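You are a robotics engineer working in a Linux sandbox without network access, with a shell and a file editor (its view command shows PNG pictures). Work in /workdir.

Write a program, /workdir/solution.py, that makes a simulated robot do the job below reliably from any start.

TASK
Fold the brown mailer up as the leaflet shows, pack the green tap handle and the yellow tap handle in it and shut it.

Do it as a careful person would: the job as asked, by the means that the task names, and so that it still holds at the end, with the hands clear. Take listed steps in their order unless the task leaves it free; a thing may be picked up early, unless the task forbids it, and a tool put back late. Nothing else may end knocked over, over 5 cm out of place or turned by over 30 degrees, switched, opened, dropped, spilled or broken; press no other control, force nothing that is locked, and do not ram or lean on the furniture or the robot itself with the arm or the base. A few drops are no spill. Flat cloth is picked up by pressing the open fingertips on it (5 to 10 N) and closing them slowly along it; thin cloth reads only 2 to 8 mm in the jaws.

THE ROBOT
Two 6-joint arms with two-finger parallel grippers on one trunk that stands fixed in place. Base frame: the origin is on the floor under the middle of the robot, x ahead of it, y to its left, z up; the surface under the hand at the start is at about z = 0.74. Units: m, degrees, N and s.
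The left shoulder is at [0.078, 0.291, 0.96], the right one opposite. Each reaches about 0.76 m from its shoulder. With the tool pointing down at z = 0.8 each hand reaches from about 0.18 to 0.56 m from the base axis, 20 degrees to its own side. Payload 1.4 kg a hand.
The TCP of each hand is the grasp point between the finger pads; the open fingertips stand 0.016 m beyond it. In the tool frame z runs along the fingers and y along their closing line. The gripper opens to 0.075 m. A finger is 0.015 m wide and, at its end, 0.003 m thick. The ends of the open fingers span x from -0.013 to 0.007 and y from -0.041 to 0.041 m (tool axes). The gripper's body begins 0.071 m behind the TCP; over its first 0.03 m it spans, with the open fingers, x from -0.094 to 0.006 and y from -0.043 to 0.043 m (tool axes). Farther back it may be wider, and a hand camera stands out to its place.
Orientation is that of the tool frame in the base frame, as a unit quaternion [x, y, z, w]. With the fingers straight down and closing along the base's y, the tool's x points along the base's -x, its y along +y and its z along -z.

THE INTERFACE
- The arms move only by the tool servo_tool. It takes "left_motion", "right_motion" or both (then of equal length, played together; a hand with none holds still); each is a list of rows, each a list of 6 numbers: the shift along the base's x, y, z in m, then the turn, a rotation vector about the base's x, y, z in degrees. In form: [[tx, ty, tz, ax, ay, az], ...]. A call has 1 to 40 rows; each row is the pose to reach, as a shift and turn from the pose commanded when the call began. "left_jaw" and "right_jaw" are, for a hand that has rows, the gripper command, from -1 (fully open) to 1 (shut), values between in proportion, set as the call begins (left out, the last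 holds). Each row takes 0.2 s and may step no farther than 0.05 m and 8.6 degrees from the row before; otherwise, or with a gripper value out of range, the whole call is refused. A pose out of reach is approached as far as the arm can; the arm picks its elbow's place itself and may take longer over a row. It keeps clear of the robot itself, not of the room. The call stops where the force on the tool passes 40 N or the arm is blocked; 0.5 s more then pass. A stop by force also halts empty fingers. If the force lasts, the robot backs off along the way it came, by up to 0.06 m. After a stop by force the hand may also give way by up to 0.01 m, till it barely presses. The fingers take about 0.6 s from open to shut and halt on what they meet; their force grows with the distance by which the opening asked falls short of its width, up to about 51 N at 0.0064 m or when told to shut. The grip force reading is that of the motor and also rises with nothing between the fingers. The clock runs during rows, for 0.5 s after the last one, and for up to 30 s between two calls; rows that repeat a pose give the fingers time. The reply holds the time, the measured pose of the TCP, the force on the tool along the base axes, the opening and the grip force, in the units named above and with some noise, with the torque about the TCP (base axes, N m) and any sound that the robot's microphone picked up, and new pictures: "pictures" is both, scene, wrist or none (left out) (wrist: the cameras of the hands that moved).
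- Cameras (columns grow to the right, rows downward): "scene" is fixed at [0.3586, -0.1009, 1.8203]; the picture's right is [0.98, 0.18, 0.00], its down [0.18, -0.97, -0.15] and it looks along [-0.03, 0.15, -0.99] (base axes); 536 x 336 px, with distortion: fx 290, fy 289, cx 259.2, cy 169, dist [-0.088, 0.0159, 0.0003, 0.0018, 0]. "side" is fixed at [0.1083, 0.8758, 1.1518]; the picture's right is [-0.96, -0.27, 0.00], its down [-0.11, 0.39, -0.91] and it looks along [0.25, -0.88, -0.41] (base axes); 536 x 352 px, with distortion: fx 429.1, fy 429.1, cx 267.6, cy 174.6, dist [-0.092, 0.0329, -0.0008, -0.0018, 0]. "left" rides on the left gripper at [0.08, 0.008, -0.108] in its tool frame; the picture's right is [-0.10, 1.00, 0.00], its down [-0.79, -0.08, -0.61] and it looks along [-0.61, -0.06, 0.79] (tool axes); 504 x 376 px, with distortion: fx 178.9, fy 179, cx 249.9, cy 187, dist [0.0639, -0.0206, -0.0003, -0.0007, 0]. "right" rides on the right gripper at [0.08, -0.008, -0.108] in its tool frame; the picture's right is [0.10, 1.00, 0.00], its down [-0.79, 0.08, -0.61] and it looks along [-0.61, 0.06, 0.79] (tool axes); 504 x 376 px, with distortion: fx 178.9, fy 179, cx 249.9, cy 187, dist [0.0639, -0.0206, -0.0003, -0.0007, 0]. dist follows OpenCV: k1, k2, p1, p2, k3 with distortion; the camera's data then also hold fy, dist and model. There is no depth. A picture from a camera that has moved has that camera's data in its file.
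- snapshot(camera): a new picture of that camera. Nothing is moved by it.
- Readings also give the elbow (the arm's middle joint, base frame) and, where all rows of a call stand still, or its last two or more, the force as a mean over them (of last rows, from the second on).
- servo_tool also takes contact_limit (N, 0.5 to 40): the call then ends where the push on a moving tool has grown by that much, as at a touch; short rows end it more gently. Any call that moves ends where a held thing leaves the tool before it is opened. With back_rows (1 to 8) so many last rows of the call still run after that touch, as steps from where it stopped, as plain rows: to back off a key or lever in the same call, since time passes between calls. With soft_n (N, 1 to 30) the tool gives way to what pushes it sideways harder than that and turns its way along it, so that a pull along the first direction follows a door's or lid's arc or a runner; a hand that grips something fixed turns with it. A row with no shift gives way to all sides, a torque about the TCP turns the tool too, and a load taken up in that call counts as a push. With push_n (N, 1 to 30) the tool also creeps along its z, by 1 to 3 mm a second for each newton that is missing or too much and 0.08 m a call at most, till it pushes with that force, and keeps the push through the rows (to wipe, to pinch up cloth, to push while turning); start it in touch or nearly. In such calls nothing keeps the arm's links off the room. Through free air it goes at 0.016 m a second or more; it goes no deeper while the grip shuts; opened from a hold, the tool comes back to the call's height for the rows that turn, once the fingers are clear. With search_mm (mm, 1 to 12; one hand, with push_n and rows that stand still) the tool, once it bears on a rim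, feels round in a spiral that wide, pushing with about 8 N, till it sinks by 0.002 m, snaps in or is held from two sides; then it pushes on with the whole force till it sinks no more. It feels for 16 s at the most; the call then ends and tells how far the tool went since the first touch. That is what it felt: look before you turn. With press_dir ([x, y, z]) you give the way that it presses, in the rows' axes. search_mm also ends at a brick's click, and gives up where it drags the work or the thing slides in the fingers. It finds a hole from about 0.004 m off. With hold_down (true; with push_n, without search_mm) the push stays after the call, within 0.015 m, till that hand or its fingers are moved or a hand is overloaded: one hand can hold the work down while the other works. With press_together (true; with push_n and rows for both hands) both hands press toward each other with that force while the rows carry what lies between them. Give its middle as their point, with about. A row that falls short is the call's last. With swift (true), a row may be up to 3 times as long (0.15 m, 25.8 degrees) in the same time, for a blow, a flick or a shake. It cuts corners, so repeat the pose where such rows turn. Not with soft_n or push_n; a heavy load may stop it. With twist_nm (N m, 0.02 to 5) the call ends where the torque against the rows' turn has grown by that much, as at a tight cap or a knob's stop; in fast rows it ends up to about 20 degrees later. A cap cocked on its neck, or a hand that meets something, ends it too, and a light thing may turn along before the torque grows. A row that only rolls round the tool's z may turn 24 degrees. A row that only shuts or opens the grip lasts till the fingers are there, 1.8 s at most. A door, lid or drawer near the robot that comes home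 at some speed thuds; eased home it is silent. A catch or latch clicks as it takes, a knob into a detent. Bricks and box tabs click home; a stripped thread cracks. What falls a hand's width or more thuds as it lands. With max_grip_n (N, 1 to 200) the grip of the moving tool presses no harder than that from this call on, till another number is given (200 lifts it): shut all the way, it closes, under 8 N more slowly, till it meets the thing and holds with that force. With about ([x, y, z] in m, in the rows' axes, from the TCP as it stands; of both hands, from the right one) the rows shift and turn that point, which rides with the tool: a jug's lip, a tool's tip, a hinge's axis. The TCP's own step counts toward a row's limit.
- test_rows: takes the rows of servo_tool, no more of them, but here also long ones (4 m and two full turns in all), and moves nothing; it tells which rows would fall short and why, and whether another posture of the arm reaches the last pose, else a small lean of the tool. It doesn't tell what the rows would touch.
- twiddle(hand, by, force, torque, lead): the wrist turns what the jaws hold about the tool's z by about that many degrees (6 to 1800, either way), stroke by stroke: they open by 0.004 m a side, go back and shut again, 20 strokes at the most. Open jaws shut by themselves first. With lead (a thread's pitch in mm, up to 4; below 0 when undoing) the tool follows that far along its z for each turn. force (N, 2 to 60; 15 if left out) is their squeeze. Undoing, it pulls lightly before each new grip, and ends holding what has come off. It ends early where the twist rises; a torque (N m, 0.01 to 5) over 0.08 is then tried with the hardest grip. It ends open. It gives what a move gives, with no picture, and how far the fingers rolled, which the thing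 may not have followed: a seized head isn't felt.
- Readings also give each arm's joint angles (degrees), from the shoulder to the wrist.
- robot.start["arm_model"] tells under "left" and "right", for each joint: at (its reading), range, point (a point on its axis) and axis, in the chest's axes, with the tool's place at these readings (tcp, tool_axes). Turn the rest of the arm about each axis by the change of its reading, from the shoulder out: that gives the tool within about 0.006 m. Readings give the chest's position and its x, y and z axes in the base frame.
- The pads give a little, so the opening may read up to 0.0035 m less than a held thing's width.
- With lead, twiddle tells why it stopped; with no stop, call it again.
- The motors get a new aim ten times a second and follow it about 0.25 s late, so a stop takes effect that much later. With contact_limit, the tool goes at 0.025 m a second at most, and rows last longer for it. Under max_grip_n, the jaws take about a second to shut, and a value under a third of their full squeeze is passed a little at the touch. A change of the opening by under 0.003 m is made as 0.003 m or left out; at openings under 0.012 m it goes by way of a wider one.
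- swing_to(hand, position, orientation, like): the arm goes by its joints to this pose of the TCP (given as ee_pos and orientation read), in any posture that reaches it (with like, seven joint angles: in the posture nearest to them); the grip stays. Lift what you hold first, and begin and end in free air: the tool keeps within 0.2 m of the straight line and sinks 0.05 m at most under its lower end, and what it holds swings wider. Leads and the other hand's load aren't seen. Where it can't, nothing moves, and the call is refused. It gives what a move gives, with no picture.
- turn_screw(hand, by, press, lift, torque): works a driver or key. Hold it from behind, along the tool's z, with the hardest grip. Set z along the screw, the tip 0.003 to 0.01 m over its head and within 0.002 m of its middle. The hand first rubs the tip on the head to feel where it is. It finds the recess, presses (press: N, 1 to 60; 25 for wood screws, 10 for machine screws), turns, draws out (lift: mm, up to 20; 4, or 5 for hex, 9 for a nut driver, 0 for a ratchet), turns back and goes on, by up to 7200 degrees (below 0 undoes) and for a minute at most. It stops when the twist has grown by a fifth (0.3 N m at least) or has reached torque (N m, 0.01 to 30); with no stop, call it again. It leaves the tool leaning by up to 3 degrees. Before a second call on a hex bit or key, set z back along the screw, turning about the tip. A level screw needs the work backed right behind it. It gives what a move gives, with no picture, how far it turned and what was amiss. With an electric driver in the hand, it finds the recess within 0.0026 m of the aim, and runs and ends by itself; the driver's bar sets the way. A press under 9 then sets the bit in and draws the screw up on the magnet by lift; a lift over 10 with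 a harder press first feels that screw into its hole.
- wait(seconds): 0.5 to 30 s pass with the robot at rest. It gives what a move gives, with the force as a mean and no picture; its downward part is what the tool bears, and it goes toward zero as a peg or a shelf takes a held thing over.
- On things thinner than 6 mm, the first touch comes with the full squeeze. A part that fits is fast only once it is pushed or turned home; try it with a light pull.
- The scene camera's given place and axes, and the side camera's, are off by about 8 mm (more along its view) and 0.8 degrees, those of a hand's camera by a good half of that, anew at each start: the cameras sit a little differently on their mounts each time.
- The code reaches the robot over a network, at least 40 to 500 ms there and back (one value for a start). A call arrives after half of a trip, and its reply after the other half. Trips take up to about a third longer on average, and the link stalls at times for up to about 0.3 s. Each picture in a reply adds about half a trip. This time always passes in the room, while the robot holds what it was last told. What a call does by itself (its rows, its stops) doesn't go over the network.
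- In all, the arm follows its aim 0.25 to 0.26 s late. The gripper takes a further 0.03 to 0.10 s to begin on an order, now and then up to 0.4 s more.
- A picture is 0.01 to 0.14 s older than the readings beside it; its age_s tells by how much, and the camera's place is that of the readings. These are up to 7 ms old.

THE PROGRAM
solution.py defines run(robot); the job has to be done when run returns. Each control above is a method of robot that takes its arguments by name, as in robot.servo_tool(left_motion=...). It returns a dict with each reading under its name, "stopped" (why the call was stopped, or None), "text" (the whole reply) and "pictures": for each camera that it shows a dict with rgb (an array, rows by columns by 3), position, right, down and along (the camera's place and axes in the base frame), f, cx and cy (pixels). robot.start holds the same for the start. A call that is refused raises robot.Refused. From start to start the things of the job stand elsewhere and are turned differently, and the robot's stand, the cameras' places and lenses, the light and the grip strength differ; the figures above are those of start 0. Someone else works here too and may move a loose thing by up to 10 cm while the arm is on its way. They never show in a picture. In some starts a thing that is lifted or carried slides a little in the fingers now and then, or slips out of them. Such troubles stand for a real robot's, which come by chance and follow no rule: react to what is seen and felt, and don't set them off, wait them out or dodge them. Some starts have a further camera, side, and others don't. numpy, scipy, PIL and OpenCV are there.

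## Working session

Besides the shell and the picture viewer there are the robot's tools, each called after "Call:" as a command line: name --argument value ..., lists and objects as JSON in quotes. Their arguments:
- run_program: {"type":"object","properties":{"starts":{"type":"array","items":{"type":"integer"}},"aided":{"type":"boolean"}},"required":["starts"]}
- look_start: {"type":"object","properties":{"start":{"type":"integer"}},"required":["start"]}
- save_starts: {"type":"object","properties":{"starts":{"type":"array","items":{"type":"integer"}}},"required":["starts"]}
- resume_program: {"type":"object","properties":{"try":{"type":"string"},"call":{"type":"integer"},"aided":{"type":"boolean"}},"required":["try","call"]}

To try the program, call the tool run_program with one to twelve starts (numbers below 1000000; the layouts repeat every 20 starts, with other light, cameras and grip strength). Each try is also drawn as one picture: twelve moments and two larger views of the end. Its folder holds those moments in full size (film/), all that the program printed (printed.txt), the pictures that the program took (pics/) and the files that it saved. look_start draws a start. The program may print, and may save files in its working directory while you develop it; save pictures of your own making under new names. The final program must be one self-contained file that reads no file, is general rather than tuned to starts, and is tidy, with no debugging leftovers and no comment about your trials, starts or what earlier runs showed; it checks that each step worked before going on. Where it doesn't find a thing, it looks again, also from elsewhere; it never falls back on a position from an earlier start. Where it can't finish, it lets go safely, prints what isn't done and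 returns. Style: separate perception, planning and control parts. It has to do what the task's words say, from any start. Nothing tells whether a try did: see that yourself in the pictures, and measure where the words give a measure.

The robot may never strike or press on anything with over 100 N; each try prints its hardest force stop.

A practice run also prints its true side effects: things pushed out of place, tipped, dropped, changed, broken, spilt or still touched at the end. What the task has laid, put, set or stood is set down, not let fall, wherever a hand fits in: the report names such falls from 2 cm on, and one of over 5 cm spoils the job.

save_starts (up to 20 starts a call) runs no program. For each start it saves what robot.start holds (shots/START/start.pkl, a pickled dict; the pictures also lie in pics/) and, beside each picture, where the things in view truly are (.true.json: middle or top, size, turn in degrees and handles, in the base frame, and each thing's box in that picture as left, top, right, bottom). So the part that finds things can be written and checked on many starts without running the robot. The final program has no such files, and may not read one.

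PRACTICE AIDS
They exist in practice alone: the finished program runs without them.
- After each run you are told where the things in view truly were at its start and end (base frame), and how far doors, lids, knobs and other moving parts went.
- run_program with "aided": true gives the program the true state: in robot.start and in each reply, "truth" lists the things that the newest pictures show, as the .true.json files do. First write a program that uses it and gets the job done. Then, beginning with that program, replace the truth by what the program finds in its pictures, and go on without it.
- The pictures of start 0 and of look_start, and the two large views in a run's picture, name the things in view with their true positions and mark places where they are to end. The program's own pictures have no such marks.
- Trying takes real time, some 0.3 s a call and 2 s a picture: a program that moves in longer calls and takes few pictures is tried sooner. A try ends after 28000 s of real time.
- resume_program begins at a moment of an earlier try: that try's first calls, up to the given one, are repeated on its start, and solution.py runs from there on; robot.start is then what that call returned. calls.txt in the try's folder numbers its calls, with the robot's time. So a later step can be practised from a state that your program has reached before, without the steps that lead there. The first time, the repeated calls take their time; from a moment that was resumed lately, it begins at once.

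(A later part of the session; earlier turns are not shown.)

View /workdir/runs/073_start2/film.png

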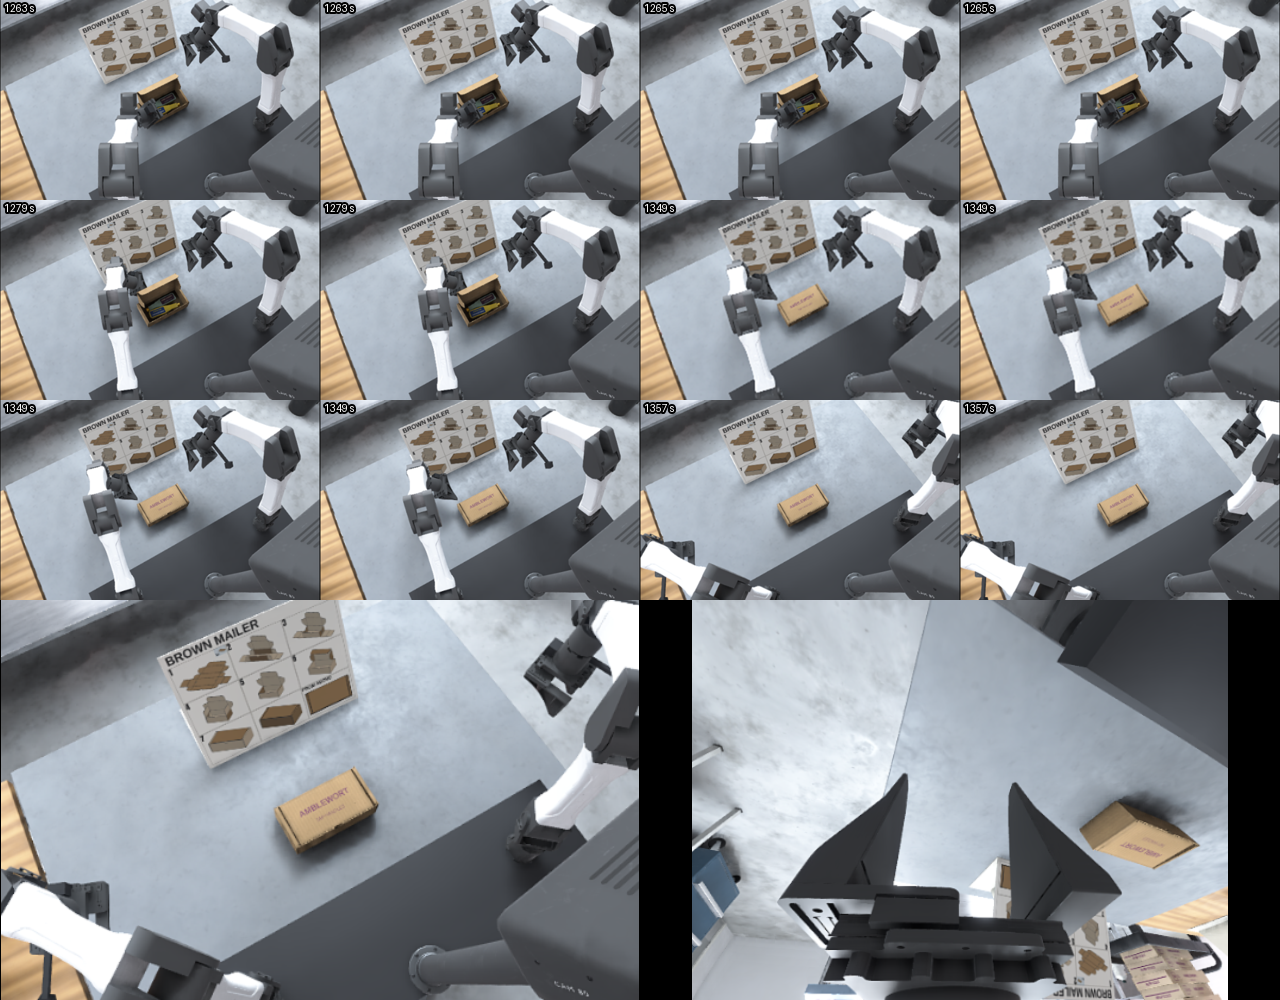

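```bash
cd /workdir; cat src/47_moves.py src/50_control.py
```

```text
# Moves at the mailer are planned in its frame for the left hand, and mirrored for the right one.
MIRROR = {"left": np.eye(4), "right": np.diag([1.0, -1.0, 1.0, 1.0])}
BOX = {"back": 89.0, "front": 89.0, **{f"{hand} {name}": angle for hand in HANDS for name, angle in (
    ("outer", 90.0), ("top", 86.0), ("inner", 94.0), ("front ear", 90.0), ("back ear", 90.0))}}


def leaning(out, back=0.0, spin=0.0):
    """Axes of a tool that points down, is spun (90 puts its camera outboard) and leans outward and to the lid."""
    return rotation([-out, back, 0]) @ rotation([0, 0, -spin]) @ DOWN


def touching(lean, point, direction=-UP, force=0.0, clear=0.0):
    """The step at which shut fingers push on a surface at this point, or stand clear of it."""
    matrix, direction = leaning(*lean), unit(direction)
    lead = np.abs(direction @ matrix[:, :2]) @ [5.5, 2.3] + clear
    return Step(placed(matrix, point - direction * lead), direction * force)


def pushing(panel, folds, spot, lean, force=0.0, clear=0.0):
    """The step at which shut fingers push on a panel's outer face, at a spot of the flat blank."""
    t = panel_poses(folds)[panel]
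    return touching(lean, carry(t, [*spot, 0]), t[:3, 2], force, clear)


def aside(hand):
    """A pose in the base frame in which a hand is out of the way."""
    return placed(leaning(0, 0, 20 * SIDE[hand]), (280, 520 * SIDE[hand], TABLE_Z + 220))


def searching(hand):
    """Poses in the base frame from which a hand's camera sees its side of the table."""
    return [placed(leaning(0, -25), (x, y * SIDE[hand], TABLE_Z + 230)) for x, y in ((400, 420), (400, 180), (290, 300))]


def lookout(hand, place):
    """A pose in the base frame from which a hand's camera sees all of the mailer."""
    return placed(leaning(25 * SIDE[hand]),
                  (np.clip(place[0, 3] + 30, 340, 450), np.clip(place[1, 3], -60, 60) + 170 * SIDE[hand], TABLE_Z + 175))


# Looks at the flat blank: the lean, then the place of the fingertips.
CALIBRATION_LOOKS = [placed(leaning(*look[:3]), look[3:]) for look in (
    (25, 0, 0, 30, 170, 175), (0, -25, -20, 60, 130, 110), (5, -10, 0, 30, 190, 75), (45, -10, 0, 50, 170, 75),
    (35, 20, 30, 70, 90, 90), (0, -5, 50, 40, 30, 100), (30, -30, 85, 0, 60, 85), (10, 0, 100, 60, 90, 120),
    (40, 0, 90, 20, 40, 100), (35, 0, -50, 40, 100, 120))]

# Ways to hold the mailer down: the lean, the spot, the force and the opening.
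HOLDS = {"lid": ((40, 0, 90), (160, 15), 20, JAW_SPAN), "front wall": ((28, 0, 90), (-84, 10), 16, 0),
         "floor's front": ((30, -20, 90), (-32, -10), 18, 0), "floor's back": ((25, -5, 90), (24, 20), 18, 0),
         "floor's side": ((35, 0, 90), (0, 55), 18, 0)}


# Pairs of spots far apart on the flat blank. The first pair stays flat when the back wall is raised.
SLIDE_SPOTS = np.array([[(8, 150), (8, -150)], [(200, 0), (-85, 0)], [(160, 115), (-80, -120)],
                        [(160, -115), (-80, 120)]], float)


def sliding(place, goal):
    """Steps in the base frame for both hands, which press on the card and slide it toward a goal; where it ends."""
    start, change = place_of(place), place_of(goal) - place_of(place)
    change[2] = np.clip(wrap(change[2]), -40, 40)
    shares = np.linspace(0, 1, int((np.linalg.norm(change[:2]) + 2.5 * abs(change[2])) / 7) + 3)
    tracks = np.array([[carry(planar(*(start + share * change)), at_height(spots, CARD)) for share in shares]
                       for spots in SLIDE_SPOTS])
    across = unit(tracks[:, :, 0] - tracks[:, :, 1])[..., 1].mean(axis=1)
    best = np.abs(across).argmax()
    paths = {}
    for hand, side in SIDE.items():
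        points = tracks[best, :, 0 if side * across[best] > 0 else 1]
        lean = (20 * side, -np.clip((points[:, 0].max() - 340) / 7, 0, 32), 70 * side)
        paths[hand] = [Step(touching(lean, point).pose, 3 * way / max(np.linalg.norm(way), 1.5) - 9 * UP)
                       for point, way in zip(points, np.gradient(points, axis=0))]
    return paths, planar(*(start + change))


class Flap:
    """A flat flap that a fingertip flicks up by its edge, so that the fingers can then scoop it up."""

    def __init__(self, edge, flick_x, flick_lean, scoop_x, scoop_lean, scoop_opening, scoop_height, scoop_depth):
        self.edge, self.flick_x, self.flick_lean = edge, flick_x, flick_lean
        self.scoop_x, self.scoop_lean, self.opening = scoop_x, scoop_lean, scoop_opening
        self.height, self.depth = scoop_height, scoop_depth

    def nail(self, beyond, z, push=(0, 0, 0)):
        """The open hand with its outboard fingertip so far beyond the edge."""
        return Step(placed(leaning(*self.flick_lean), (self.flick_x, self.edge + beyond, z), JAW_SPAN / 2, 5), push)

    def shovel(self, beyond, z):
        """The leaning hand with its lower fingertip so far beyond the edge."""
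        return placed(leaning(*self.scoop_lean), (self.scoop_x, self.edge + beyond, z), self.opening / 2)


class Wing(Flap):
    def __init__(self):
        super().__init__(144.0, 169, (7, -18), 169, (50, 0), 30, 3, 10)
        self.grasp = placed(leaning(50), (self.scoop_x, WING_Y + 28 * cos(40), CARD / 2 + 28 * sin(40)))

    def flick(self, z):
        length = self.edge - WING_Y
        arc = [self.nail((length - 3) * cos(a) - length, z + length * sin(a), (0, 0.12 * a - 12, 0))
               for a in range(4, 41, 4)]
        return [self.nail(-4, z, (0, -2, -2)), self.nail(-3, z, (0, -12, -3))], arc


class SideFlap(Flap):
    """The outer wall, its top and the inner wall of one side."""

    def __init__(self):
        super().__init__(RIM_Y, -26, (7, -8), -8, (50, -12), 36, 5, 18)
        self.grasp = self.held(4, 38)

    def flick(self, z):
        arc = [self.nail(59 * cos(a) - 61, z + 59 * sin(a), (0, -force * cos(0.7 * a), -force * sin(0.7 * a)))
               for a, force in between([(3, 8), (15, 8), (60, 5), (88, 5)], 4)]
        return [self.nail(-4, z, (0, -2, -2)), self.nail(-3, z, (0, -6, -3))], arc

    def held(self, outer, top):
        """The fingers pinch the inner wall."""
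        t = panel_poses({"left outer": outer, "left top": top})["left inner"]
        return placed(leaning(min(90 - outer - top, 50), -12), carry(t, (self.scoop_x, INNER_Y + 34, CARD / 2)))

    def raising(self):
        return ([self.held(*key) for key in between([(8, 37), (50, 30), (92, 8)], 6)]
                + [self.held(*key) for key in between([(86, 10), (50, 25)], 6)])

    def behind(self, outer, force=0.0, clear=0.0):
        """Shut fingers push on the outer wall."""
        return pushing("left outer", {"left outer": outer}, (self.scoop_x, OUTER_Y + 52), (56, -12, 0), force, clear)

    def rolling(self):
        """Openings and steps with which the inboard finger rolls the inner wall over, while the other one
        keeps the outer wall up."""
        for rolled, outer, reach, lean, opening, force in (
                (28, 90, 8, 56, 26, 1), (36, 90, 25, 54, 44, 1.5), (50, 91, 42, 50, 60, 2), (58, 92, 43, 42, 60, 2.5),
                (72, 91, 42, 32, 57, 2.5), (90, 90, 42, 18, 54, 2.5), (103, 90, 42, 10, 51, 3),
                (116, 90, 42, 5, 48, 3), (128, 90, 42, 2, 43, 3), (140, 90, 42, 0, 38, 3)):
            top = min(0.77 * rolled, 90)
            t = panel_poses({"left outer": outer, "left top": top, "left inner": rolled - top})["left inner"]
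            yield opening, Step(placed(leaning(lean, -12), carry(t, (self.scoop_x, INNER_Y + reach, -1.2)),
                                       -opening / 2 - 1.15), t[:3, 2] * force)
        for opening, z in ((28, 24), (19, 22)):
            yield opening, Step(self.astride(opening, z))

    def astride(self, opening, z):
        return placed(leaning(0, -12), (self.scoop_x, 105 - opening / 2, z))


WING, SIDE_FLAP = Wing(), SideFlap()


def swinging(grasp, crease, angles, force=0.0):
    """Steps with which a hand that holds the wing swings all beyond the front or the back crease up."""
    return [Step(turn_about(np.array([crease, 0, CARD / 2]), (0, -a, 0)) @ grasp,
                 np.array([-sin(a), 0, cos(a)]) * force * min(a / 15, 1)) for a in angles]


def wall_steps(wall, keys, spacing=5):
    """Steps that push on a wall. A key: angle, way up the wall, y, lean (three numbers), force, clearance."""
    x, way = (BACK_X, 1) if wall == "back" else (FRONT_X, -1)
    return [pushing(wall, {wall: k[0]}, (x + way * k[1], k[2]), k[3:6], *k[6:]) for k in between(keys, spacing)]


def back_wall_moves(angle):
    """Under the raised lid, up with it, down along its back to the wall, over with that, and back."""
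    under = (angle, 178, 72, 66, -18, 16, 0, 10)
    return (wall_steps("back", [(angle, 178, 175, 62, -18, 16, 0, 10), under]),
            wall_steps("back", [under, (40, 178, 72, 66, -12, 12, 0.3, 8), (70, 178, 72, 62, 0, 12, 1.4, 4),
                                (110, 178, 74, 42, 22, 32, 1.4, 0)]),
            wall_steps("back", [(110, r, 89 - r / 12, 40, 26, 33, 250 / r, 0) for r in (150, 120, 95, 75, 57)]),
            wall_steps("back", [(110, 57, 84, 40, 26, 33, 4.5, 0), (120, 57, 84, 37, 26, 35, 7, 0),
                                (156, 56, 84, 30, 30, 35, 10, 0)], 4),
            wall_steps("back", [(146, 54, 84, 34, 30, 35, 5, 0), (125, 52, 84, 56, 24, 30, 2, 0),
                                (100, 52, 84, 72, 12, 20, 0, 0)], 4))


def front_wall_moves(angle):
    """To behind the front wall, up and over with it, and back."""
    keys = [(angle, 52, 62, 22, -34, 80, 0, 12), (60, 50, 62, 18, -38, 82, 3.5, 3), (90, 50, 62, 22, -34, 82, 5, 0),
            (156, 50, 76, 35, -20, 88, 5.5, 0)]
    return (wall_steps("front", [(angle, 70, 62, 22, -34, 80, 0, 14)])[0],
            wall_steps("front", keys[:1] + [key for key in keys[1:] if key[0] > angle + 10]),
            wall_steps("front", [(156, 50, 76, 35, -20, 88, 2, 0), (110, 50, 72, 28, -28, 85, 1, 0),
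                                 (68, 50, 66, 22, -34, 82, 0, 0)]))


# Keys for folding an ear in: its angle, the lean (three numbers), the force.
EAR_KEYS = {"back": [(-25, 42, 5, 85, 0), (0, 42, 5, 85, 0.5), (45, 45, -5, 75, 1.6), (90, 45, -18, 70, 1.7),
                     (125, 35, -30, 80, 1.7), (170, 28, -28, 95, 2)],
            "front": [(-25, 35, -25, 85, 0), (0, 35, -25, 85, 0.5), (45, 42, -15, 100, 1.6), (90, 42, 0, 100, 1.7),
                      (125, 38, 15, 88, 1.7), (170, 30, 22, 82, 2)]}


def ear_moves(wall, angle):
    """Round with the ear of a wall that stands at this angle, and back."""
    ear, keys = f"left {wall} ear", EAR_KEYS[wall]
    spot = (BACK_X + 22 if wall == "back" else FRONT_X - 22, EAR_Y + 30)
    return ([pushing(ear, {wall: angle, ear: k[0]}, spot, k[1:4], k[4]) for k in between(keys, 8)],
            [pushing(ear, {wall: angle, ear: k[0]}, spot, k[1:4])
             for k in between(keys[:2:-1] + [(65, *keys[3][1:])], 8)])


def on_ears(z, force=0.0):
    """The heels of the fingers lie on the top edges of the two ears on the hand's own side."""
    return Step(placed(leaning(44, 0, -90), (0, EAR_Y, z), along=-17) @ pose(None, (0, 0, 14)), -force * UP)


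WALL_GRIP = placed(leaning(50, 0, 90), (FRONT_X, 50, 46))


def lid_panels(lid, tuck=0.0):
    return panel_poses({**BOX, "lid": lid, "tuck": tuck})


def on_tuck(lid, tuck, lag=0.0, x=246, clear=-CARD / 2, opening=0.0):
    """The hand at the tuck flap's side edge: it pinches it or, when open, has the rear finger behind it."""
    t = lid_panels(lid, tuck)["tuck"]
    matrix = rotation([0, -lag, 0]) @ t[:3, :3] @ axes((-cos(62), -sin(62), 0), (-sin(62), cos(62), 0))
    return placed(matrix, carry(t, (x, 62, -clear)), opening / 2 * np.sign(matrix[0, 1]))


def tuck_moves(lid):
    """To behind the tuck flap, up with the lid, and round with the flap and back."""
    hooks = [(lid, 8 - lid, 14)] + [key for key in ((-30, 36, 0), (-10, 12, 0), (0, 4, 0)) if key[0] > lid]
    return ([on_tuck(angle, 0, lag, 240, clear, 50) for angle, lag, clear in hooks], on_tuck(-5, 0, 4),
            [on_tuck(*key) for key in ((-12, 20), (-20, 45), (-28, 70), (-34, 95), (-38, 112), (-25, 88), (-10, 70),
                                       (10, 52), (28, 38), (15, 44), (2, 50))])


WING_OPENING = 54.0
WING_AXES = axes((-cos(54), -sin(54), 0), (sin(54), -cos(54), 0))


def behind_wing(lid, wing, force=0.0, clear=0.0):
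    """The rear finger of the open hand pushes on a wing of the upright lid."""
    t, normal = lid_panels(lid)["lid"], np.array([0, -sin(wing), cos(wing)])
    point = np.array([154, WING_Y + 40 * cos(wing), CARD / 2 + 40 * sin(wing) + 2.2 * force * cos(wing)])
    return Step(t @ placed(WING_AXES, point - normal * (4 + clear) - UP * (WING_OPENING / 2 + 1.2)),
                t[:3, :3] @ normal * force)


def round_wing(lid, depth):
    """The fingers stand on both sides of the lid and the folded wing."""
    return lid_panels(lid)["lid"] @ placed(WING_AXES, (154, WING_Y - 32, depth))


def backstop(force=0.0, clear=0.0):
    return pushing("back", BOX, (BACK_X + 42, 20), (46, 20, 25), force, clear)


CREASE_STIFFNESS = 3.2
TUCK_REST = 52.0
# Keys for leading the tuck flap in: the lid's angle, the flap's, and the fingertips' ways from the crease between them.
CLASP_KEYS = [(48, 76, 46, 24), (48, 92, 42, 27), (48, 104, 38, 29), (49, 112, 35, 31)]
# Keys for pressing the lid down: its angle, the hand's lean, the force and the opening.
PRESS_KEYS = [(66, -30, 2.5, 44), (69, -22, 2.5, 49), (73, -15, 3, 55), (80, -12, 4, 60), (91, -8, 9, 60)]


def lid_spot(panel, way, lid, tuck=0.0):
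    return carry(lid_panels(lid, tuck)[panel], (TUCK_X + way, -16, 0))


def over_lid(lean):
    return rotation([0, lean, 0]) @ leaning(18, 0, 90)


def on_flap(lid, force=0.0, clear=0.0):
    """The front fingertip of the open hand presses straight down on the tuck flap, which brings the lid down."""
    matrix, tuck = over_lid(-12), TUCK_REST + min(5 * force, 8)
    return Step(placed(matrix, lid_spot("tuck", 42, lid, tuck) + clear * UP, -30 * np.sign(matrix[0, 1])), -force * UP)


def on_lid(lid, lean, force, opening):
    """The rear fingertip of the open hand presses the lid down."""
    matrix = over_lid(lean)
    return Step(placed(matrix, lid_spot("lid", -30, lid), opening / 2 * np.sign(matrix[0, 1])), -force * UP)


def clasping(lid, tuck, on_flap, on_top):
    """The opening and the step with which the rear fingertip holds the lid and the front one bends the tuck flap."""
    panels, length = lid_panels(lid, tuck), TUCK_X - LID_X
    front, rear = lid_spot("tuck", on_flap, lid, tuck), lid_spot("lid", -on_top, lid)
    bending = CREASE_STIFFNESS * (tuck - TUCK_REST) / on_flap
    holding = (CREASE_STIFFNESS * (0.42 * lid + 7) - bending * (on_flap + length * cos(tuck))) / (length - on_top)
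    x, _, z = rear - front
    return np.hypot(x, z), Step(placed(over_lid(-np.degrees(np.arctan2(z, x))), (front + rear) / 2),
                                bending * panels["tuck"][:3, 2] + max(holding, 0) * panels["lid"][:3, 2])


HOVER = 78 * UP
CARRY_HEIGHT = 14.0


def handle_grasps():
    """Poses of the tool in a handle's frame, the upright ones first. The fingers' heels stay off the handle."""
    return [placed(rotation([roll, 0, 0]) @ rotation([0, 0, flip]) @ rotation([0, pitch, 0]) @ DOWN, (12, 0, 5))
            for pitch in (0, -12, 12, -24, -36, -48) for roll in (0, 8, -8)[:1 if pitch > -20 else 3]
            for flip in (0, 180)]


def berths(hand):
    """Ways to end with a handle beside the room that the folding needs."""
    return [[planar(400, 415 * SIDE[hand], yaw, TABLE_Z + z) for z in (CARRY_HEIGHT, 0)] for yaw in (0, 180)]


def packings(hand, box):
    """Ways to end with a handle in the box: from beside it, up, over the side wall and down along a long wall."""
    x, tilt = (22, 9) if hand == "left" else (-16, -7)
    ways = []
    for yaw in (90, -90):
        inside = pose(rotation([0, -tilt, 0]), (x, 0, CARD + 2)) @ planar(0, 0, yaw, 0)
        ways.append([box @ place for place in (planar(-10, 225 * SIDE[hand], yaw, CARRY_HEIGHT),
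                                               planar(-10, 225 * SIDE[hand], yaw, 82),
                                               shifted(inside, inside[:3, :3] @ HOVER), inside)])
    return ways


def carrying(place, goal):
    """Ways for a handle from its place to a goal: lifted a little and turned one way round or the other."""
    start, change = place_of(place), place_of(goal[0]) - place_of(place)
    for turn in (wrap(change[2]), wrap(change[2]) - 360 * np.sign(wrap(change[2]))):
        yield [planar(*(start + share * np.r_[change[:2], turn]), TABLE_Z + CARRY_HEIGHT)
               for share in np.linspace(0, 1, 12, endpoint=False)] + goal


def turning(way):
    return np.abs(wrap(np.diff([yaw_of(stop) for stop in way]))).sum()


# ======================================================================================
# Control
# ======================================================================================

FRICTION_LAG = np.array([0.48, 0.5, 0.6, 0.85, 0.85, 0.85])
LAG_PER_TORQUE = np.array([0.1, 0.125, 0.09, 0.25, 1.2, 0.0]) / 1000
UNBORNE_WEIGHT = 0.03
JOINT_STIFFNESS = np.array([70.0, 70.0, 70.0, 20.0, 20.0, 10.0]) * 1000
ROW_SHIFT, ROW_TURN, MOST_ROWS = 48.0, 8.3, 40


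def read_pose(reply, hand):
    x, y, z, w = unit(reply[f"{hand}_orientation"])
    v = np.array([x, y, z])
    matrix = (w * w - v @ v) * np.eye(3) + 2 * np.outer(v, v) + 2 * w * np.cross(np.eye(3), v)
    return pose(matrix, np.array(reply[f"{hand}_ee_pos"]) * 1000)


class Arm:
    """One arm: its readings, its errors as far as they are known, and what it was last told."""

    def __init__(self, name, start):
        self.name = name
        chest = pose(np.array(start["chest axes"]).T, np.array(start["chest position"]) * 1000)
        self.chain = self.nominal = Chain(start["arm_model"][name], chest)
        self.mount = self.given_mount = inverse(read_pose(start, name)) @ View(name, start["pictures"][name]).given
        self.lags = np.array([FRICTION_LAG, FRICTION_LAG])
        self.read(start)
        self.give_in()

    def read(self, reply):
        coarse = np.array(reply[f"{self.name}_joint angles"])[JOINTS]
        fine = self.nominal.solve(read_pose(reply, self.name), coarse)
        self.q = coarse if fine is None or np.abs(fine - coarse).max() > 1 else fine
        self.opening = reply[f"{self.name}_gripper_width"] * 1000
        self.force = np.array(reply[f"{self.name}_wrist_force"])

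    def give_in(self):
        """The robot has taken the measured pose as its command."""
        self.aim, self.goal, self.push = self.q.copy(), self.q.copy(), np.zeros(3)

    @property
    def pose(self):
        return self.chain.forward(self.q)

    @property
    def target(self):
        return self.chain.forward(self.goal)

    @property
    def parts(self):
        return arm_parts(self.chain, self.q, self.opening)

    @property
    def miss(self):
        """From where the fingertips are to where they are meant to be."""
        return carry(self.target, TIP) - carry(self.pose, TIP)

    def trace(self, steps):
        """Joint readings that put the true tool at each step's pose."""
        goals = [self.goal]
        for step in steps:
            goals.append(self.chain.reach(step.pose, goals[-1], LEEWAY))
            if goals[-1] is None:
                raise Unreachable(f"the {self.name} arm cannot reach a pose that it needs")
        return np.array(goals[1:])

    def bend(self, q, push):
        """How far the soft joints must be commanded beyond their place to push with this force,
        and by how much more their friction then makes them trail."""
        torque, weight = self.chain.jacobian(q, TIP)[1][:3].T @ push, self.chain.weight(q)
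        return (np.degrees((torque - UNBORNE_WEIGHT * weight) / JOINT_STIFFNESS),
                LAG_PER_TORQUE * np.abs(torque - weight))

    def push_for(self, shift):
        """The force with which the soft joints resist this shift of the fingertips."""
        jacobian = self.chain.jacobian(self.q, TIP)[1][:3]
        return np.linalg.solve(jacobian / JOINT_STIFFNESS @ jacobian.T, shift)

    def lead(self, goals, steps, linger):
        """Commands for the rows: ahead of the goal by the friction's lag while a joint moves."""
        aims, bend = [], self.bend(self.goal, self.push)[0]
        was = self.goal if np.any(self.push) else self.q
        for goal, step in zip(goals, steps):
            before, (bend, lag) = bend, self.bend(goal, step.push)
            way = np.clip((goal - was) / 0.04 + np.clip((bend - before) / 0.1, -1, 1), -1, 1)
            aims.append(goal + bend + way * (lag + np.where(way > 0, *self.lags)))
            was = goal
        aims += [aims[-1]] * linger + [was + bend]
        limits = self.chain.limits
        return np.clip([self.kept_off(aim) for aim in aims], limits[:, 0] + 0.3, limits[:, 1] - 0.3), way

    def kept_off(self, aim):
        """The command, moved ahead if it lies in the space that the robot keeps free before its trunk."""
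        short = 4.0 - trunk_gap(self.nominal, aim)
        moved = self.nominal.solve(shifted(self.nominal.forward(aim), (short, 0, 0)), aim) if short > 0 else None
        return aim if moved is None else moved

    def learn(self, way):
        """After a move through free air, what is left of each joint's error is a lag misjudged."""
        for j in np.flatnonzero(np.abs(way) == 1):
            row = 0 if way[j] > 0 else 1
            self.lags[row, j] += 0.5 * np.clip((self.goal[j] - self.q[j]) * way[j], -0.4, 0.4)


class Rig:
    """Both arms and the cameras."""

    def __init__(self, robot):
        self.robot = robot
        self.reply = robot.start
        self.clicks = 0
        self.scene = View("scene", robot.start["pictures"]["scene"]).given
        self.arms = {hand: Arm(hand, robot.start) for hand in HANDS}

    def call(self, control, **arguments):
        self.reply = getattr(self.robot, control)(**arguments)
        self.clicks += "click" in self.reply["text"]
        for arm in self.arms.values():
            arm.read(self.reply)
        return self.reply

    def look(self, camera):
        """A new picture, with what the arms cover left out of account."""
        view = View(camera, self.robot.snapshot(camera=camera)["pictures"][camera])
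        if camera in self.arms:
            arm = self.arms[camera]
            view.joints = arm.nominal.solve(view.given @ inverse(arm.given_mount), arm.q)
            view.opening, view.pose = arm.opening, arm.chain.forward(view.joints) @ arm.mount
        else:
            view.pose = self.scene
        view.hide([part for arm in self.arms.values() for part in arm.parts])
        return view

    def move(self, paths, speed=30.0, spin=6.0, jaws=None, linger=1, free=False, **options):
        """Takes the hands along their paths of steps together; speed and spin are for one row."""
        steps = {hand: subdivide(Step(self.arms[hand].target, self.arms[hand].push), path, speed, spin)
                 for hand, path in paths.items()}
        count = max(map(len, steps.values()))
        aims, goals, ways = {}, {}, {}
        for hand, own in steps.items():
            arm = self.arms[hand]
            goals[hand] = arm.trace(own)
            aims[hand], ways[hand] = arm.lead(goals[hand], own, linger + count - len(own))
        for hand, opening in (jaws or {}).items():
            options[f"{hand}_jaw"] = float(np.clip(1 - 2 * opening / JAW_SPAN, -1, 1))
        self.play(aims, options)
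        for hand, own in steps.items():
            arm = self.arms[hand]
            arm.goal, arm.push = goals[hand][-1], own[-1].push
            if free:
                arm.learn(ways[hand])

    def paced(self, rows):
        """The rows, with more between them wherever one step would be too long."""
        last, out = {hand: self.arms[hand].aim for hand in rows[0]}, []
        for row in rows:
            parts = max(row_count(*map(self.arms[hand].nominal.forward, (last[hand], row[hand])),
                                  ROW_SHIFT, ROW_TURN, (0, 0, 0)) for hand in row)
            out += [{hand: last[hand] + (row[hand] - last[hand]) * (k + 1) / parts for hand in row}
                    for k in range(parts)]
            last = row
        return out

    def play(self, aims, options):
        """Sends joint commands as rows. A stop because card has slid off the fingers is no trouble."""
        rows = [dict(zip(aims, row)) for row in zip(*aims.values())]
        while rows:
            rows = self.paced(rows)
            chunk, rows = rows[:MOST_ROWS], rows[MOST_ROWS:]
            for hand in chunk[0]:
                arm = self.arms[hand]
                origin = arm.nominal.forward(arm.aim)
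                options[f"{hand}_motion"] = [
                    [*(t[:3, 3] - origin[:3, 3]) / 1000, *rotation_vector(t[:3, :3] @ origin[:3, :3].T)]
                    for t in (arm.nominal.forward(row[hand]) for row in chunk)]
                arm.aim = chunk[-1][hand]
            reply = self.call("servo_tool", **options)
            if "left the tool" in (reply["stopped"] or ""):
                held = {hand: arm.aim for hand, arm in self.arms.items()}
                rows = [{**held, **row} for row in chunk[int(re.search(r"row (\d+)", reply["stopped"])[1]) - 1:] + rows]
                for arm in self.arms.values():
                    arm.aim = arm.q.copy()
            elif reply["stopped"] or "out of reach" in reply["text"]:
                for arm in self.arms.values():
                    arm.give_in()
                raise Trouble(f"a move ended early: {reply['stopped'] or 'out of reach'}")

    def follow(self, paths, speed=5.0, most=8.0, rows=2, gain=(0.8, 0.8, 0.8)):
        """Takes hands along paths against a load, pushing harder, up to a limit, wherever they fall behind."""
        steps = {hand: subdivide(Step(self.arms[hand].target, self.arms[hand].push), path, speed, 6.0)
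                 for hand, path in paths.items()}
        extra = {hand: np.zeros(3) for hand in paths}
        for first in range(0, max(map(len, steps.values())), rows):
            self.move({hand: [Step(step.pose, step.push + extra[hand]) for step in own[first:first + rows]]
                       for hand, own in steps.items() if first < len(own)})
            for hand in paths:
                extra[hand] += gain * self.arms[hand].push_for(self.arms[hand].miss * np.sign(gain))
                extra[hand] *= min(1.0, most / (np.linalg.norm(extra[hand]) + 1e-9))

    def settle(self, *hands, within=0.7):
        """Nudges hands that are in free air until they are where they are meant to be."""
        for _ in range(3):
            off = [hand for hand in hands if np.linalg.norm(self.arms[hand].miss) > within]
            if not off:
                return
            self.move({hand: [Step(self.arms[hand].target)] for hand in off}, linger=2, free=True)

    def grip(self, hand, opening, **options):
        """Opens or shuts the fingers while the arm holds still."""
        self.call("servo_tool", **{f"{hand}_motion": [[0.0] * 6] * 2,
                                   f"{hand}_jaw": float(np.clip(1 - 2 * opening / JAW_SPAN, -1, 1))}, **options)
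```

```bash
cd /workdir; cat src/30_perception.py src/32_finding.py src/35_calibration.py
```

```text
# ======================================================================================
# Perception
# ======================================================================================

def ramp(values, low, high):
    return np.clip((values - low) / (high - low), 0, 1)


def balanced(rgb):
    """The picture without its colour cast: what is nearly grey in it is made grey."""
    rgb = np.asarray(rgb, np.float32) + 2
    grey = rgb.mean(axis=2, keepdims=True)
    tint = (rgb / grey)[((grey > 45) & (grey < 235))[..., 0]]
    cast = np.ones(3)
    for spread in (0.15, 0.08, 0.05):
        near = np.abs(tint - cast).max(axis=1) < spread
        cast = np.median(tint[near], axis=0) if near.sum() > 500 else cast
    return rgb / cast.astype(np.float32)


class View:
    """One picture, with its lens and the pose (camera to base frame) at which it is taken to be."""

    def __init__(self, name, picture):
        self.name = name
        self.rgb = balanced(picture["rgb"])
        self.focal = np.array([picture["f"], picture.get("fy", picture["f"])])
        self.centre = np.array([picture["cx"], picture["cy"]])
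        self.dist = np.array(picture.get("dist", np.zeros(5)), float)
        self.given = pose(axes(picture["along"], picture["right"]), np.array(picture["position"]) * 1000)
        self.pose = self.given
        self.grey = self.rgb.mean(axis=2)
        self.red_over_blue = self.rgb[..., 0] - self.rgb[..., 2]
        red, green, blue = np.moveaxis(cv2.GaussianBlur(self.rgb, (0, 0), 0.7), 2, 0)
        self.warmth = (red - blue) / (red + blue + 10)
        self.greenness = (2 * green - red - blue) / (2 * green + red + blue + 20)
        self.clear = np.ones(self.grey.shape, np.uint8)
        self.joints = None
        self.opening = None

    def pixels(self, local):
        """Pixels of points given in the camera's frame."""
        xy = local[..., :2] / np.maximum(local[..., 2:], 1.0)
        x, y = xy[..., 0], xy[..., 1]
        r2 = np.minimum(x * x + y * y, 3.5)
        k1, k2, p1, p2, k3 = self.dist
        bent = xy * (1 + r2 * (k1 + r2 * (k2 + r2 * k3)))[..., None]
        bent += np.stack([2 * p1 * x * y + p2 * (r2 + 2 * x * x), p1 * (r2 + 2 * y * y) + 2 * p2 * x * y], -1)
        return bent * self.focal + self.centre

    def project(self, points):
        return self.pixels(carry(inverse(self.pose), points))

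    def read(self, image, points):
        """An image's values where these points show; 0 for those that don't."""
        local = carry(inverse(self.pose), points)
        pixels = self.pixels(local).astype(np.float32).reshape(len(points), -1, 2)
        values = cv2.remap((image * self.clear).astype(np.float32), pixels, None, cv2.INTER_LINEAR)
        return values.reshape(local.shape[:-1]) * (local[..., 2] > 30)

    def hide(self, parts, margin=3):
        """Leaves out of account what these convex parts cover."""
        for part in parts:
            local = carry(inverse(self.pose), part)
            local = local[local[:, 2] > 30]
            if len(local) > 2:
                hull = cv2.convexHull(np.int32(np.round(self.pixels(local))))
                cv2.fillConvexPoly(self.clear, hull, 0)
                cv2.polylines(self.clear, [hull], True, 0, 2 * margin)

    @property
    def card(self):
        """1 where the picture has the card's colour, -1 where it has not."""
        return 2 * ramp(self.warmth, 0.1, 0.24) - 1


def sample(image, pixels):
    return map_coordinates(image, [pixels[..., 1], pixels[..., 0]], order=1, cval=np.nan)


def strongest(response, offsets):
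    """Offset, to a fraction of a step, and height of the peak in each row."""
    response = np.nan_to_num(response)
    rows = np.arange(len(response))
    k = response[:, 1:-1].argmax(axis=1) + 1
    a, b, c = response[rows, k - 1], response[rows, k], response[rows, k + 1]
    shift = np.clip(0.5 * (a - c) / np.minimum(a - 2 * b + c, -1e-9), -1, 1)
    return offsets[k] + shift * (offsets[1] - offsets[0]), b, k


def image_normals(view, local, along, outward):
    """Pixels of edge points given in the camera's frame, and the edges' outward normals there."""
    uv = view.pixels(local)
    normals = unit((view.pixels(local + along) - uv)[:, ::-1] * [1, -1])
    return uv, normals * np.sign(((view.pixels(local + outward) - uv) * normals).sum(axis=1))[:, None]


def blank_outline(spacing=4.0):
    """Points on the top face's outline of the flat blank, with outward normals; slits are left out."""
    points, normals = [], []
    for _, _, _, outline in PANELS.values():
        corners = np.array([c[:2] for c in outline], float)
        turn = np.sign(cv2.contourArea(corners.astype(np.float32), oriented=True))
        for a, b, (_, _, cut) in zip(corners, np.roll(corners, -1, axis=0), outline):
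            length = np.linalg.norm(b - a)
            if cut and length > 5:
                count = max(1, int(length / spacing))
                points += [a + (b - a) * (k + 0.5) / count for k in range(count)]
                normals += [turn * np.array([b[1] - a[1], a[0] - b[0]]) / length] * count
    points, normals = np.array(points), np.array(normals)
    free = ~on_blank(points + 4.5 * normals)
    return np.c_[points[free], np.full(free.sum(), CARD)], np.c_[normals[free], np.zeros(free.sum())]


def blank_mask():
    """The flat blank at a pixel a mm, its origin at MASK_ORIGIN."""
    mask = np.zeros((2 * MASK_ORIGIN, 2 * MASK_ORIGIN), np.uint8)
    for _, _, _, outline in PANELS.values():
        cv2.fillPoly(mask, [np.int32(np.round([np.add(c[:2], MASK_ORIGIN) for c in outline]))], 1)
    return mask


def on_blank(points):
    ij = np.clip(np.round(points[..., :2]).astype(int) + MASK_ORIGIN, 0, 2 * MASK_ORIGIN - 1)
    return BLANK_MASK[ij[..., 1], ij[..., 0]] > 0


MASK_ORIGIN = 320
BLANK_MASK = blank_mask()
OUTLINE, OUTLINE_NORMALS = blank_outline()


def find_outline(view, blank_to_camera, reach):
    """Where the card's colour ends near each point of the flat blank's outline: points, pixels, normals."""
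    local, turn = carry(blank_to_camera, OUTLINE), blank_to_camera[:3, :3].T
    uv, normals = image_normals(view, local, np.cross(OUTLINE_NORMALS, [0, 0, 1]) @ turn, OUTLINE_NORMALS @ turn)
    offsets = np.arange(-reach - 4, reach + 4.01, 0.5)
    line = uv[:, None] + normals[:, None] * offsets[:, None]
    warmth, grey = sample(view.red_over_blue, line), sample(view.grey, line)
    fall = -gaussian_filter1d(np.nan_to_num(warmth), 2, axis=1, order=1)[:, 7:-7]
    offset, strength, k = strongest(fall, offsets[7:-7])
    rows = np.arange(len(uv))
    inside, outside = grey[rows, k], grey[rows, k + 14]
    good = (strength > 0.016 * inside) & (outside > 0.55 * inside) & np.isfinite(grey).all(axis=1) & (local[:, 2] > 30)
    good &= sample(view.clear.astype(np.float32), uv + normals * offset[:, None]) > 0.9
    if view.joints is not None:
        good &= uv[:, 1] < view.centre[1] + 70
    return OUTLINE[good], (uv + normals * offset[:, None])[good], normals[good]


SIGHT_PIVOT = np.array([0, 0, 150.0])
ARM_NOISE = np.array([0.25, 0.25, 0.25, 0.8, 0.8, 0.8])


def pose_error(t):
    """A small move in a camera's frame, as a turn about and a shift of a point near the fingertips."""
    return np.r_[rotation_vector(t), carry(t, SIGHT_PIVOT) - SIGHT_PIVOT]


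def align_blank(view, blank_to_camera, reaches=(14, 8, 4, 2, 2)):
    """The flat blank's pose in a camera's frame, from a guess; its weight, and how many edge points fit."""
    x = np.zeros(6)

    def moved(x):
        return pose(None, x[3:]) @ turn_about(SIGHT_PIVOT, x[:3]) @ blank_to_camera

    for reach in reaches:
        points, pixels, normals = find_outline(view, moved(x), reach)
        fit = least_squares(lambda x: np.r_[((view.pixels(carry(moved(x), points)) - pixels) * normals).sum(axis=1),
                                            x[:3] / 12, x[3:] / 33], x, loss="cauchy", f_scale=reach / 6)
        x = fit.x
    covariance = np.linalg.inv(fit.jac.T @ fit.jac + 1e-4 * np.eye(6)) + np.diag(ARM_NOISE ** 2)
    return moved(x), np.linalg.inv(np.linalg.cholesky(covariance)), int((np.abs(fit.fun[:-6]) < 0.8).sum())


FINGER_EDGES = (((7, 2.6, 13), (7, 4.85, 0), (0, 1, 0)), ((7, 4.8, 0), (7, 6.3, -9), (0, 1, 0)),
                ((7, 7.5, -13), (7, 19.6, -42), (0, 1, 0)), ((-6.8, 0.3, 15.8), (-30.6, 0.3, -17.4), (0, -1, 0)))


def finger_edges(opening):
    """Points, directions and outward normals of the fingers' outlines as the hand's camera sees them."""
    points, along, outward = [], [], []
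    for s in (1, -1):
        flip = np.array([1, s, 1])
        for a, b, out in FINGER_EDGES:
            a, b = ((np.array(p) + [0, opening / 2, 0]) * flip for p in (a, b))
            for share in np.linspace(0.05, 0.95, 8):
                points.append(a + (b - a) * share)
                along.append(unit(b - a))
                outward.append(np.array(out) * flip)
    return np.array(points), np.array(along), np.array(outward, float)


def find_fingers(views, mount):
    """How far a hand's camera sits from its given place, from the outline of the fingers in its pictures."""
    view = views[0]
    bright = np.log(np.max([v.rgb.max(axis=2) for v in views], axis=0) + 10)
    points, along, outward = finger_edges(np.median([v.opening for v in views]))
    shift = np.zeros(3)
    for reach in (12, 8, 4, 2):
        to_camera = inverse(pose(None, shift) @ mount)
        turn = to_camera[:3, :3].T
        uv, normals = image_normals(view, carry(to_camera, points), along @ turn, outward @ turn)
        offsets = np.arange(-reach - 3, reach + 3.01, 0.5)
        profile = np.exp(sample(bright, uv[:, None] + normals[:, None] * offsets[:, None]))
        offset, _, _ = strongest(gaussian_filter1d(profile, 2, axis=1, order=1)[:, 5:-5], offsets[5:-5])
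        pixels = uv + normals * offset[:, None]
        fit = least_squares(lambda x: np.r_[((view.pixels(carry(inverse(pose(None, x) @ mount), points)) - pixels)
                                             * normals).sum(axis=1), x / 10], shift, loss="cauchy", f_scale=reach / 5)
        shift = fit.x
    return shift


def spread_out(places, points):
    """A thing's points for many places (x, y, yaw) of it on the table."""
    c, s = cos(places[:, 2:]), sin(places[:, 2:])
    x, y, z = points.T
    return np.stack(np.broadcast_arrays(places[:, :1] + c * x - s * y, places[:, 1:2] + s * x + c * y, TABLE_Z + z), -1)


def match(patterns, guess, spans, steps):
    """The place (x, y, yaw) on the table at which a thing's patterns score best, and that score.

    A pattern is a view, an image of it, points of the thing and their weights.
    """
    def score(places):
        return sum(view.read(image, spread_out(places, points)) @ weights for view, image, points, weights in patterns)

    best, spans, steps = (np.array(a, float) for a in (guess, spans, steps))
    while True:
        ticks = [np.arange(-n, n + 1) * step for n, step in zip(np.round(spans / steps), steps)]
        grid = best + np.stack(np.meshgrid(*ticks), axis=-1).reshape(-1, 3)
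        scores = np.concatenate([score(part) for part in np.array_split(grid, len(grid) // 500 + 1)])
        best = grid[scores.argmax()]
        if steps[0] < 0.8:
            return best, scores.max()
        spans, steps = 1.5 * steps, steps / 2


def contrast(inside, outside):
    """Points and weights that score 1 where an image is 1 at the first points and -1 at the others."""
    return np.vstack([inside, outside]), np.r_[np.full(len(inside), 0.5 / len(inside)),
                                               np.full(len(outside), -0.5 / len(outside))]


def find_blank(view, guess, spans):
    """The flat blank's place, roughly, and how well it fits there."""
    points = contrast((OUTLINE - 10 * OUTLINE_NORMALS)[::3], (OUTLINE + 10 * OUTLINE_NORMALS)[::3])
    place, score = match([(view, view.card, *points)], guess, spans, (16, 16, 6))
    return planar(*place), score


def find_leaflet(view):
    """The leaflet's place, from its pale brown against the table's grey, and how well it fits there."""
    def rim(inset):
        half, up = LEAFLET_WIDTH / 2 - inset, np.linspace(inset, LEAFLET_LENGTH - 60, 12)
        return on_leaflet(np.vstack([lattice([inset], np.linspace(-half, half, 24)), lattice(up, [-half, half])]))

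    brown = 2 * ramp(view.warmth, 0.025, 0.07) - 1
    points = contrast(np.vstack([rim(5), rim(15), rim(60)]), np.vstack([rim(-5), rim(-15)]))
    place, score = match([(view, brown, *points)], (680, 0, 0), (210, 320, 20), (14, 20, 5))
    return planar(*place), score


def handle_colours(view, colour):
    """1 where the picture has the colour of a handle's body, -1 where it has that of its label."""
    if colour == "green":
        return ((ramp(view.greenness, 0.015, 0.05) - ramp(-view.greenness, 0.02, 0.07))
                * (1 - ramp(np.abs(view.warmth), 0.12, 0.2)))
    return ramp(view.greenness, 0.03, 0.07) * ramp(view.warmth, 0.15, 0.25) - ramp(-view.warmth, 0.04, 0.14)


def handle_pattern():
    points = lattice(np.arange(-59.5, 74, 3.0), np.arange(-16.5, 17, 3.0))
    points = at_height(points[np.abs(points[:, 1]) < np.interp(points[:, 0], *HANDLE_PROFILE.T)], HANDLE_TOP)
    label = (np.abs(points[:, 0] - 35) < 34) & (np.abs(points[:, 1]) < 14)
    return contrast(points[~label], points[label])


HANDLE_PATTERN = handle_pattern()
TABLE_GRID = at_height(lattice(np.arange(150, 800, 6.0), np.arange(-720, 640, 6.0)), TABLE_Z + HANDLE_TOP)


def find_handle(view, colour, near=None, within=160.0):
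    """A handle's place, anywhere or near a point, and how well it fits there."""
    image = handle_colours(view, colour)
    grid = TABLE_GRID if near is None else TABLE_GRID[np.linalg.norm(TABLE_GRID - near, axis=1) < within]
    labels = grid[view.read(image, grid) < -0.4]
    crowd = cKDTree(labels).query_ball_point(labels, 22, return_length=True)
    found = [((0, 0, 0), 0.0)]
    while len(labels) and len(found) < 6:
        middle = labels[crowd.argmax()]
        points, weights = HANDLE_PATTERN
        place, score = match([(view, image, points - [35, 0, 0], weights)], (*middle[:2], 0), (18, 18, 180), (6, 6, 10))
        found.append((place, score))
        others = np.linalg.norm(labels - middle, axis=1) > 45
        labels, crowd = labels[others], crowd[others]
    place, score = max(found, key=lambda item: item[1])
    return planar(*place) @ pose(None, (-35, 0, 0)), score


def fit_arms(arms, sightings, fingers, blank):
    """Joint offsets and camera mounts of both arms, and the blank's pose, from the hands' views of it.

    A sighting is a hand, its joint readings, the blank's pose in its camera and the weight of that pose.
    """
    spread = np.r_[np.tile(np.r_[[3.0] * 6, [4.0] * 3, [0.3] * 3], 2), [30.0] * 3]

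    def unpack(x):
        parts = dict(zip(HANDS, (x[:12], x[12:24])))
        mounts = {hand: shifted(arms[hand].mount, p[6:9]) @ pose(rotation(p[9:])) for hand, p in parts.items()}
        return parts, mounts, blank @ planar(*x[24:], z=0)

    def residuals(x):
        parts, mounts, place = unpack(x)
        out = [x / spread] + [(parts[hand][6:9] - fingers[hand]) / 1.0 for hand in HANDS]
        for hand, joints, seen, weight in sightings:
            camera = arms[hand].chain.forward(joints + parts[hand][:6]) @ mounts[hand]
            out.append(weight @ pose_error(inverse(camera) @ place @ inverse(seen)))
        return np.concatenate(out)

    fit = least_squares(residuals, np.zeros(27), loss="soft_l1")
    fit = least_squares(residuals, fit.x, loss="cauchy", f_scale=2.0)
    parts, mounts, place = unpack(fit.x)
    misfits = np.sqrt((fit.fun[33:].reshape(-1, 6) ** 2).mean(axis=1))
    return {hand: p[:6] for hand, p in parts.items()}, mounts, place, misfits


def calibrate_arms(arms, views, blank):
    """Joint offsets and camera mounts of both arms, and the blank's pose, from each hand's views of it."""
    fingers = {hand: find_fingers(views[hand], arms[hand].mount) for hand in HANDS}
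    looks = [(hand, view) for hand in HANDS for view in views[hand]]
    guesses = [inverse(view.pose) @ find_blank(view, place_of(blank), (80, 80, 12))[0] for _, view in looks]
    for reaches in ((14, 8, 4, 2, 2), (6, 3, 2, 2)):
        aligned = [align_blank(view, guess, reaches) for (_, view), guess in zip(looks, guesses)]
        sightings = [(hand, view.joints, seen, weight)
                     for (hand, view), (seen, weight, count) in zip(looks, aligned) if count > 60]
        offsets, mounts, blank, misfits = fit_arms(arms, sightings, fingers, blank)
        guesses = [inverse(arms[hand].chain.forward(view.joints + offsets[hand]) @ mounts[hand]) @ blank
                   for hand, view in looks]
    for hand in HANDS:
        if sum(misfit < 2 for sighting, misfit in zip(sightings, misfits) if sighting[0] == hand) < 5:
            raise Trouble(f"the {hand} hand's camera does not make the blank out")
    return offsets, mounts, blank


def calibrate_fixed(view, blank):
    """A fixed camera's pose, from its view of the flat blank at a known place."""
    def camera(x):
        return pose(rotation(x[:3]) @ view.given[:3, :3], view.given[:3, 3] + x[3:])

    def residuals(x):
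        off = ((view.pixels(carry(inverse(camera(x)) @ blank, points)) - pixels) * normals).sum(axis=1)
        return np.r_[0.3 * off, 0.3 * x[:3] / 0.8, 0.3 * x[3:] / 10]

    x, seen = np.zeros(6), inverse(view.pose) @ find_blank(view, place_of(blank), (64, 64, 12))[0]
    for reach in (3, 2, 2):
        points, pixels, normals = find_outline(view, seen, reach)
        x = least_squares(residuals, least_squares(residuals, x).x, loss="soft_l1", f_scale=0.2).x
        seen = inverse(camera(x)) @ blank
    return camera(x)
```

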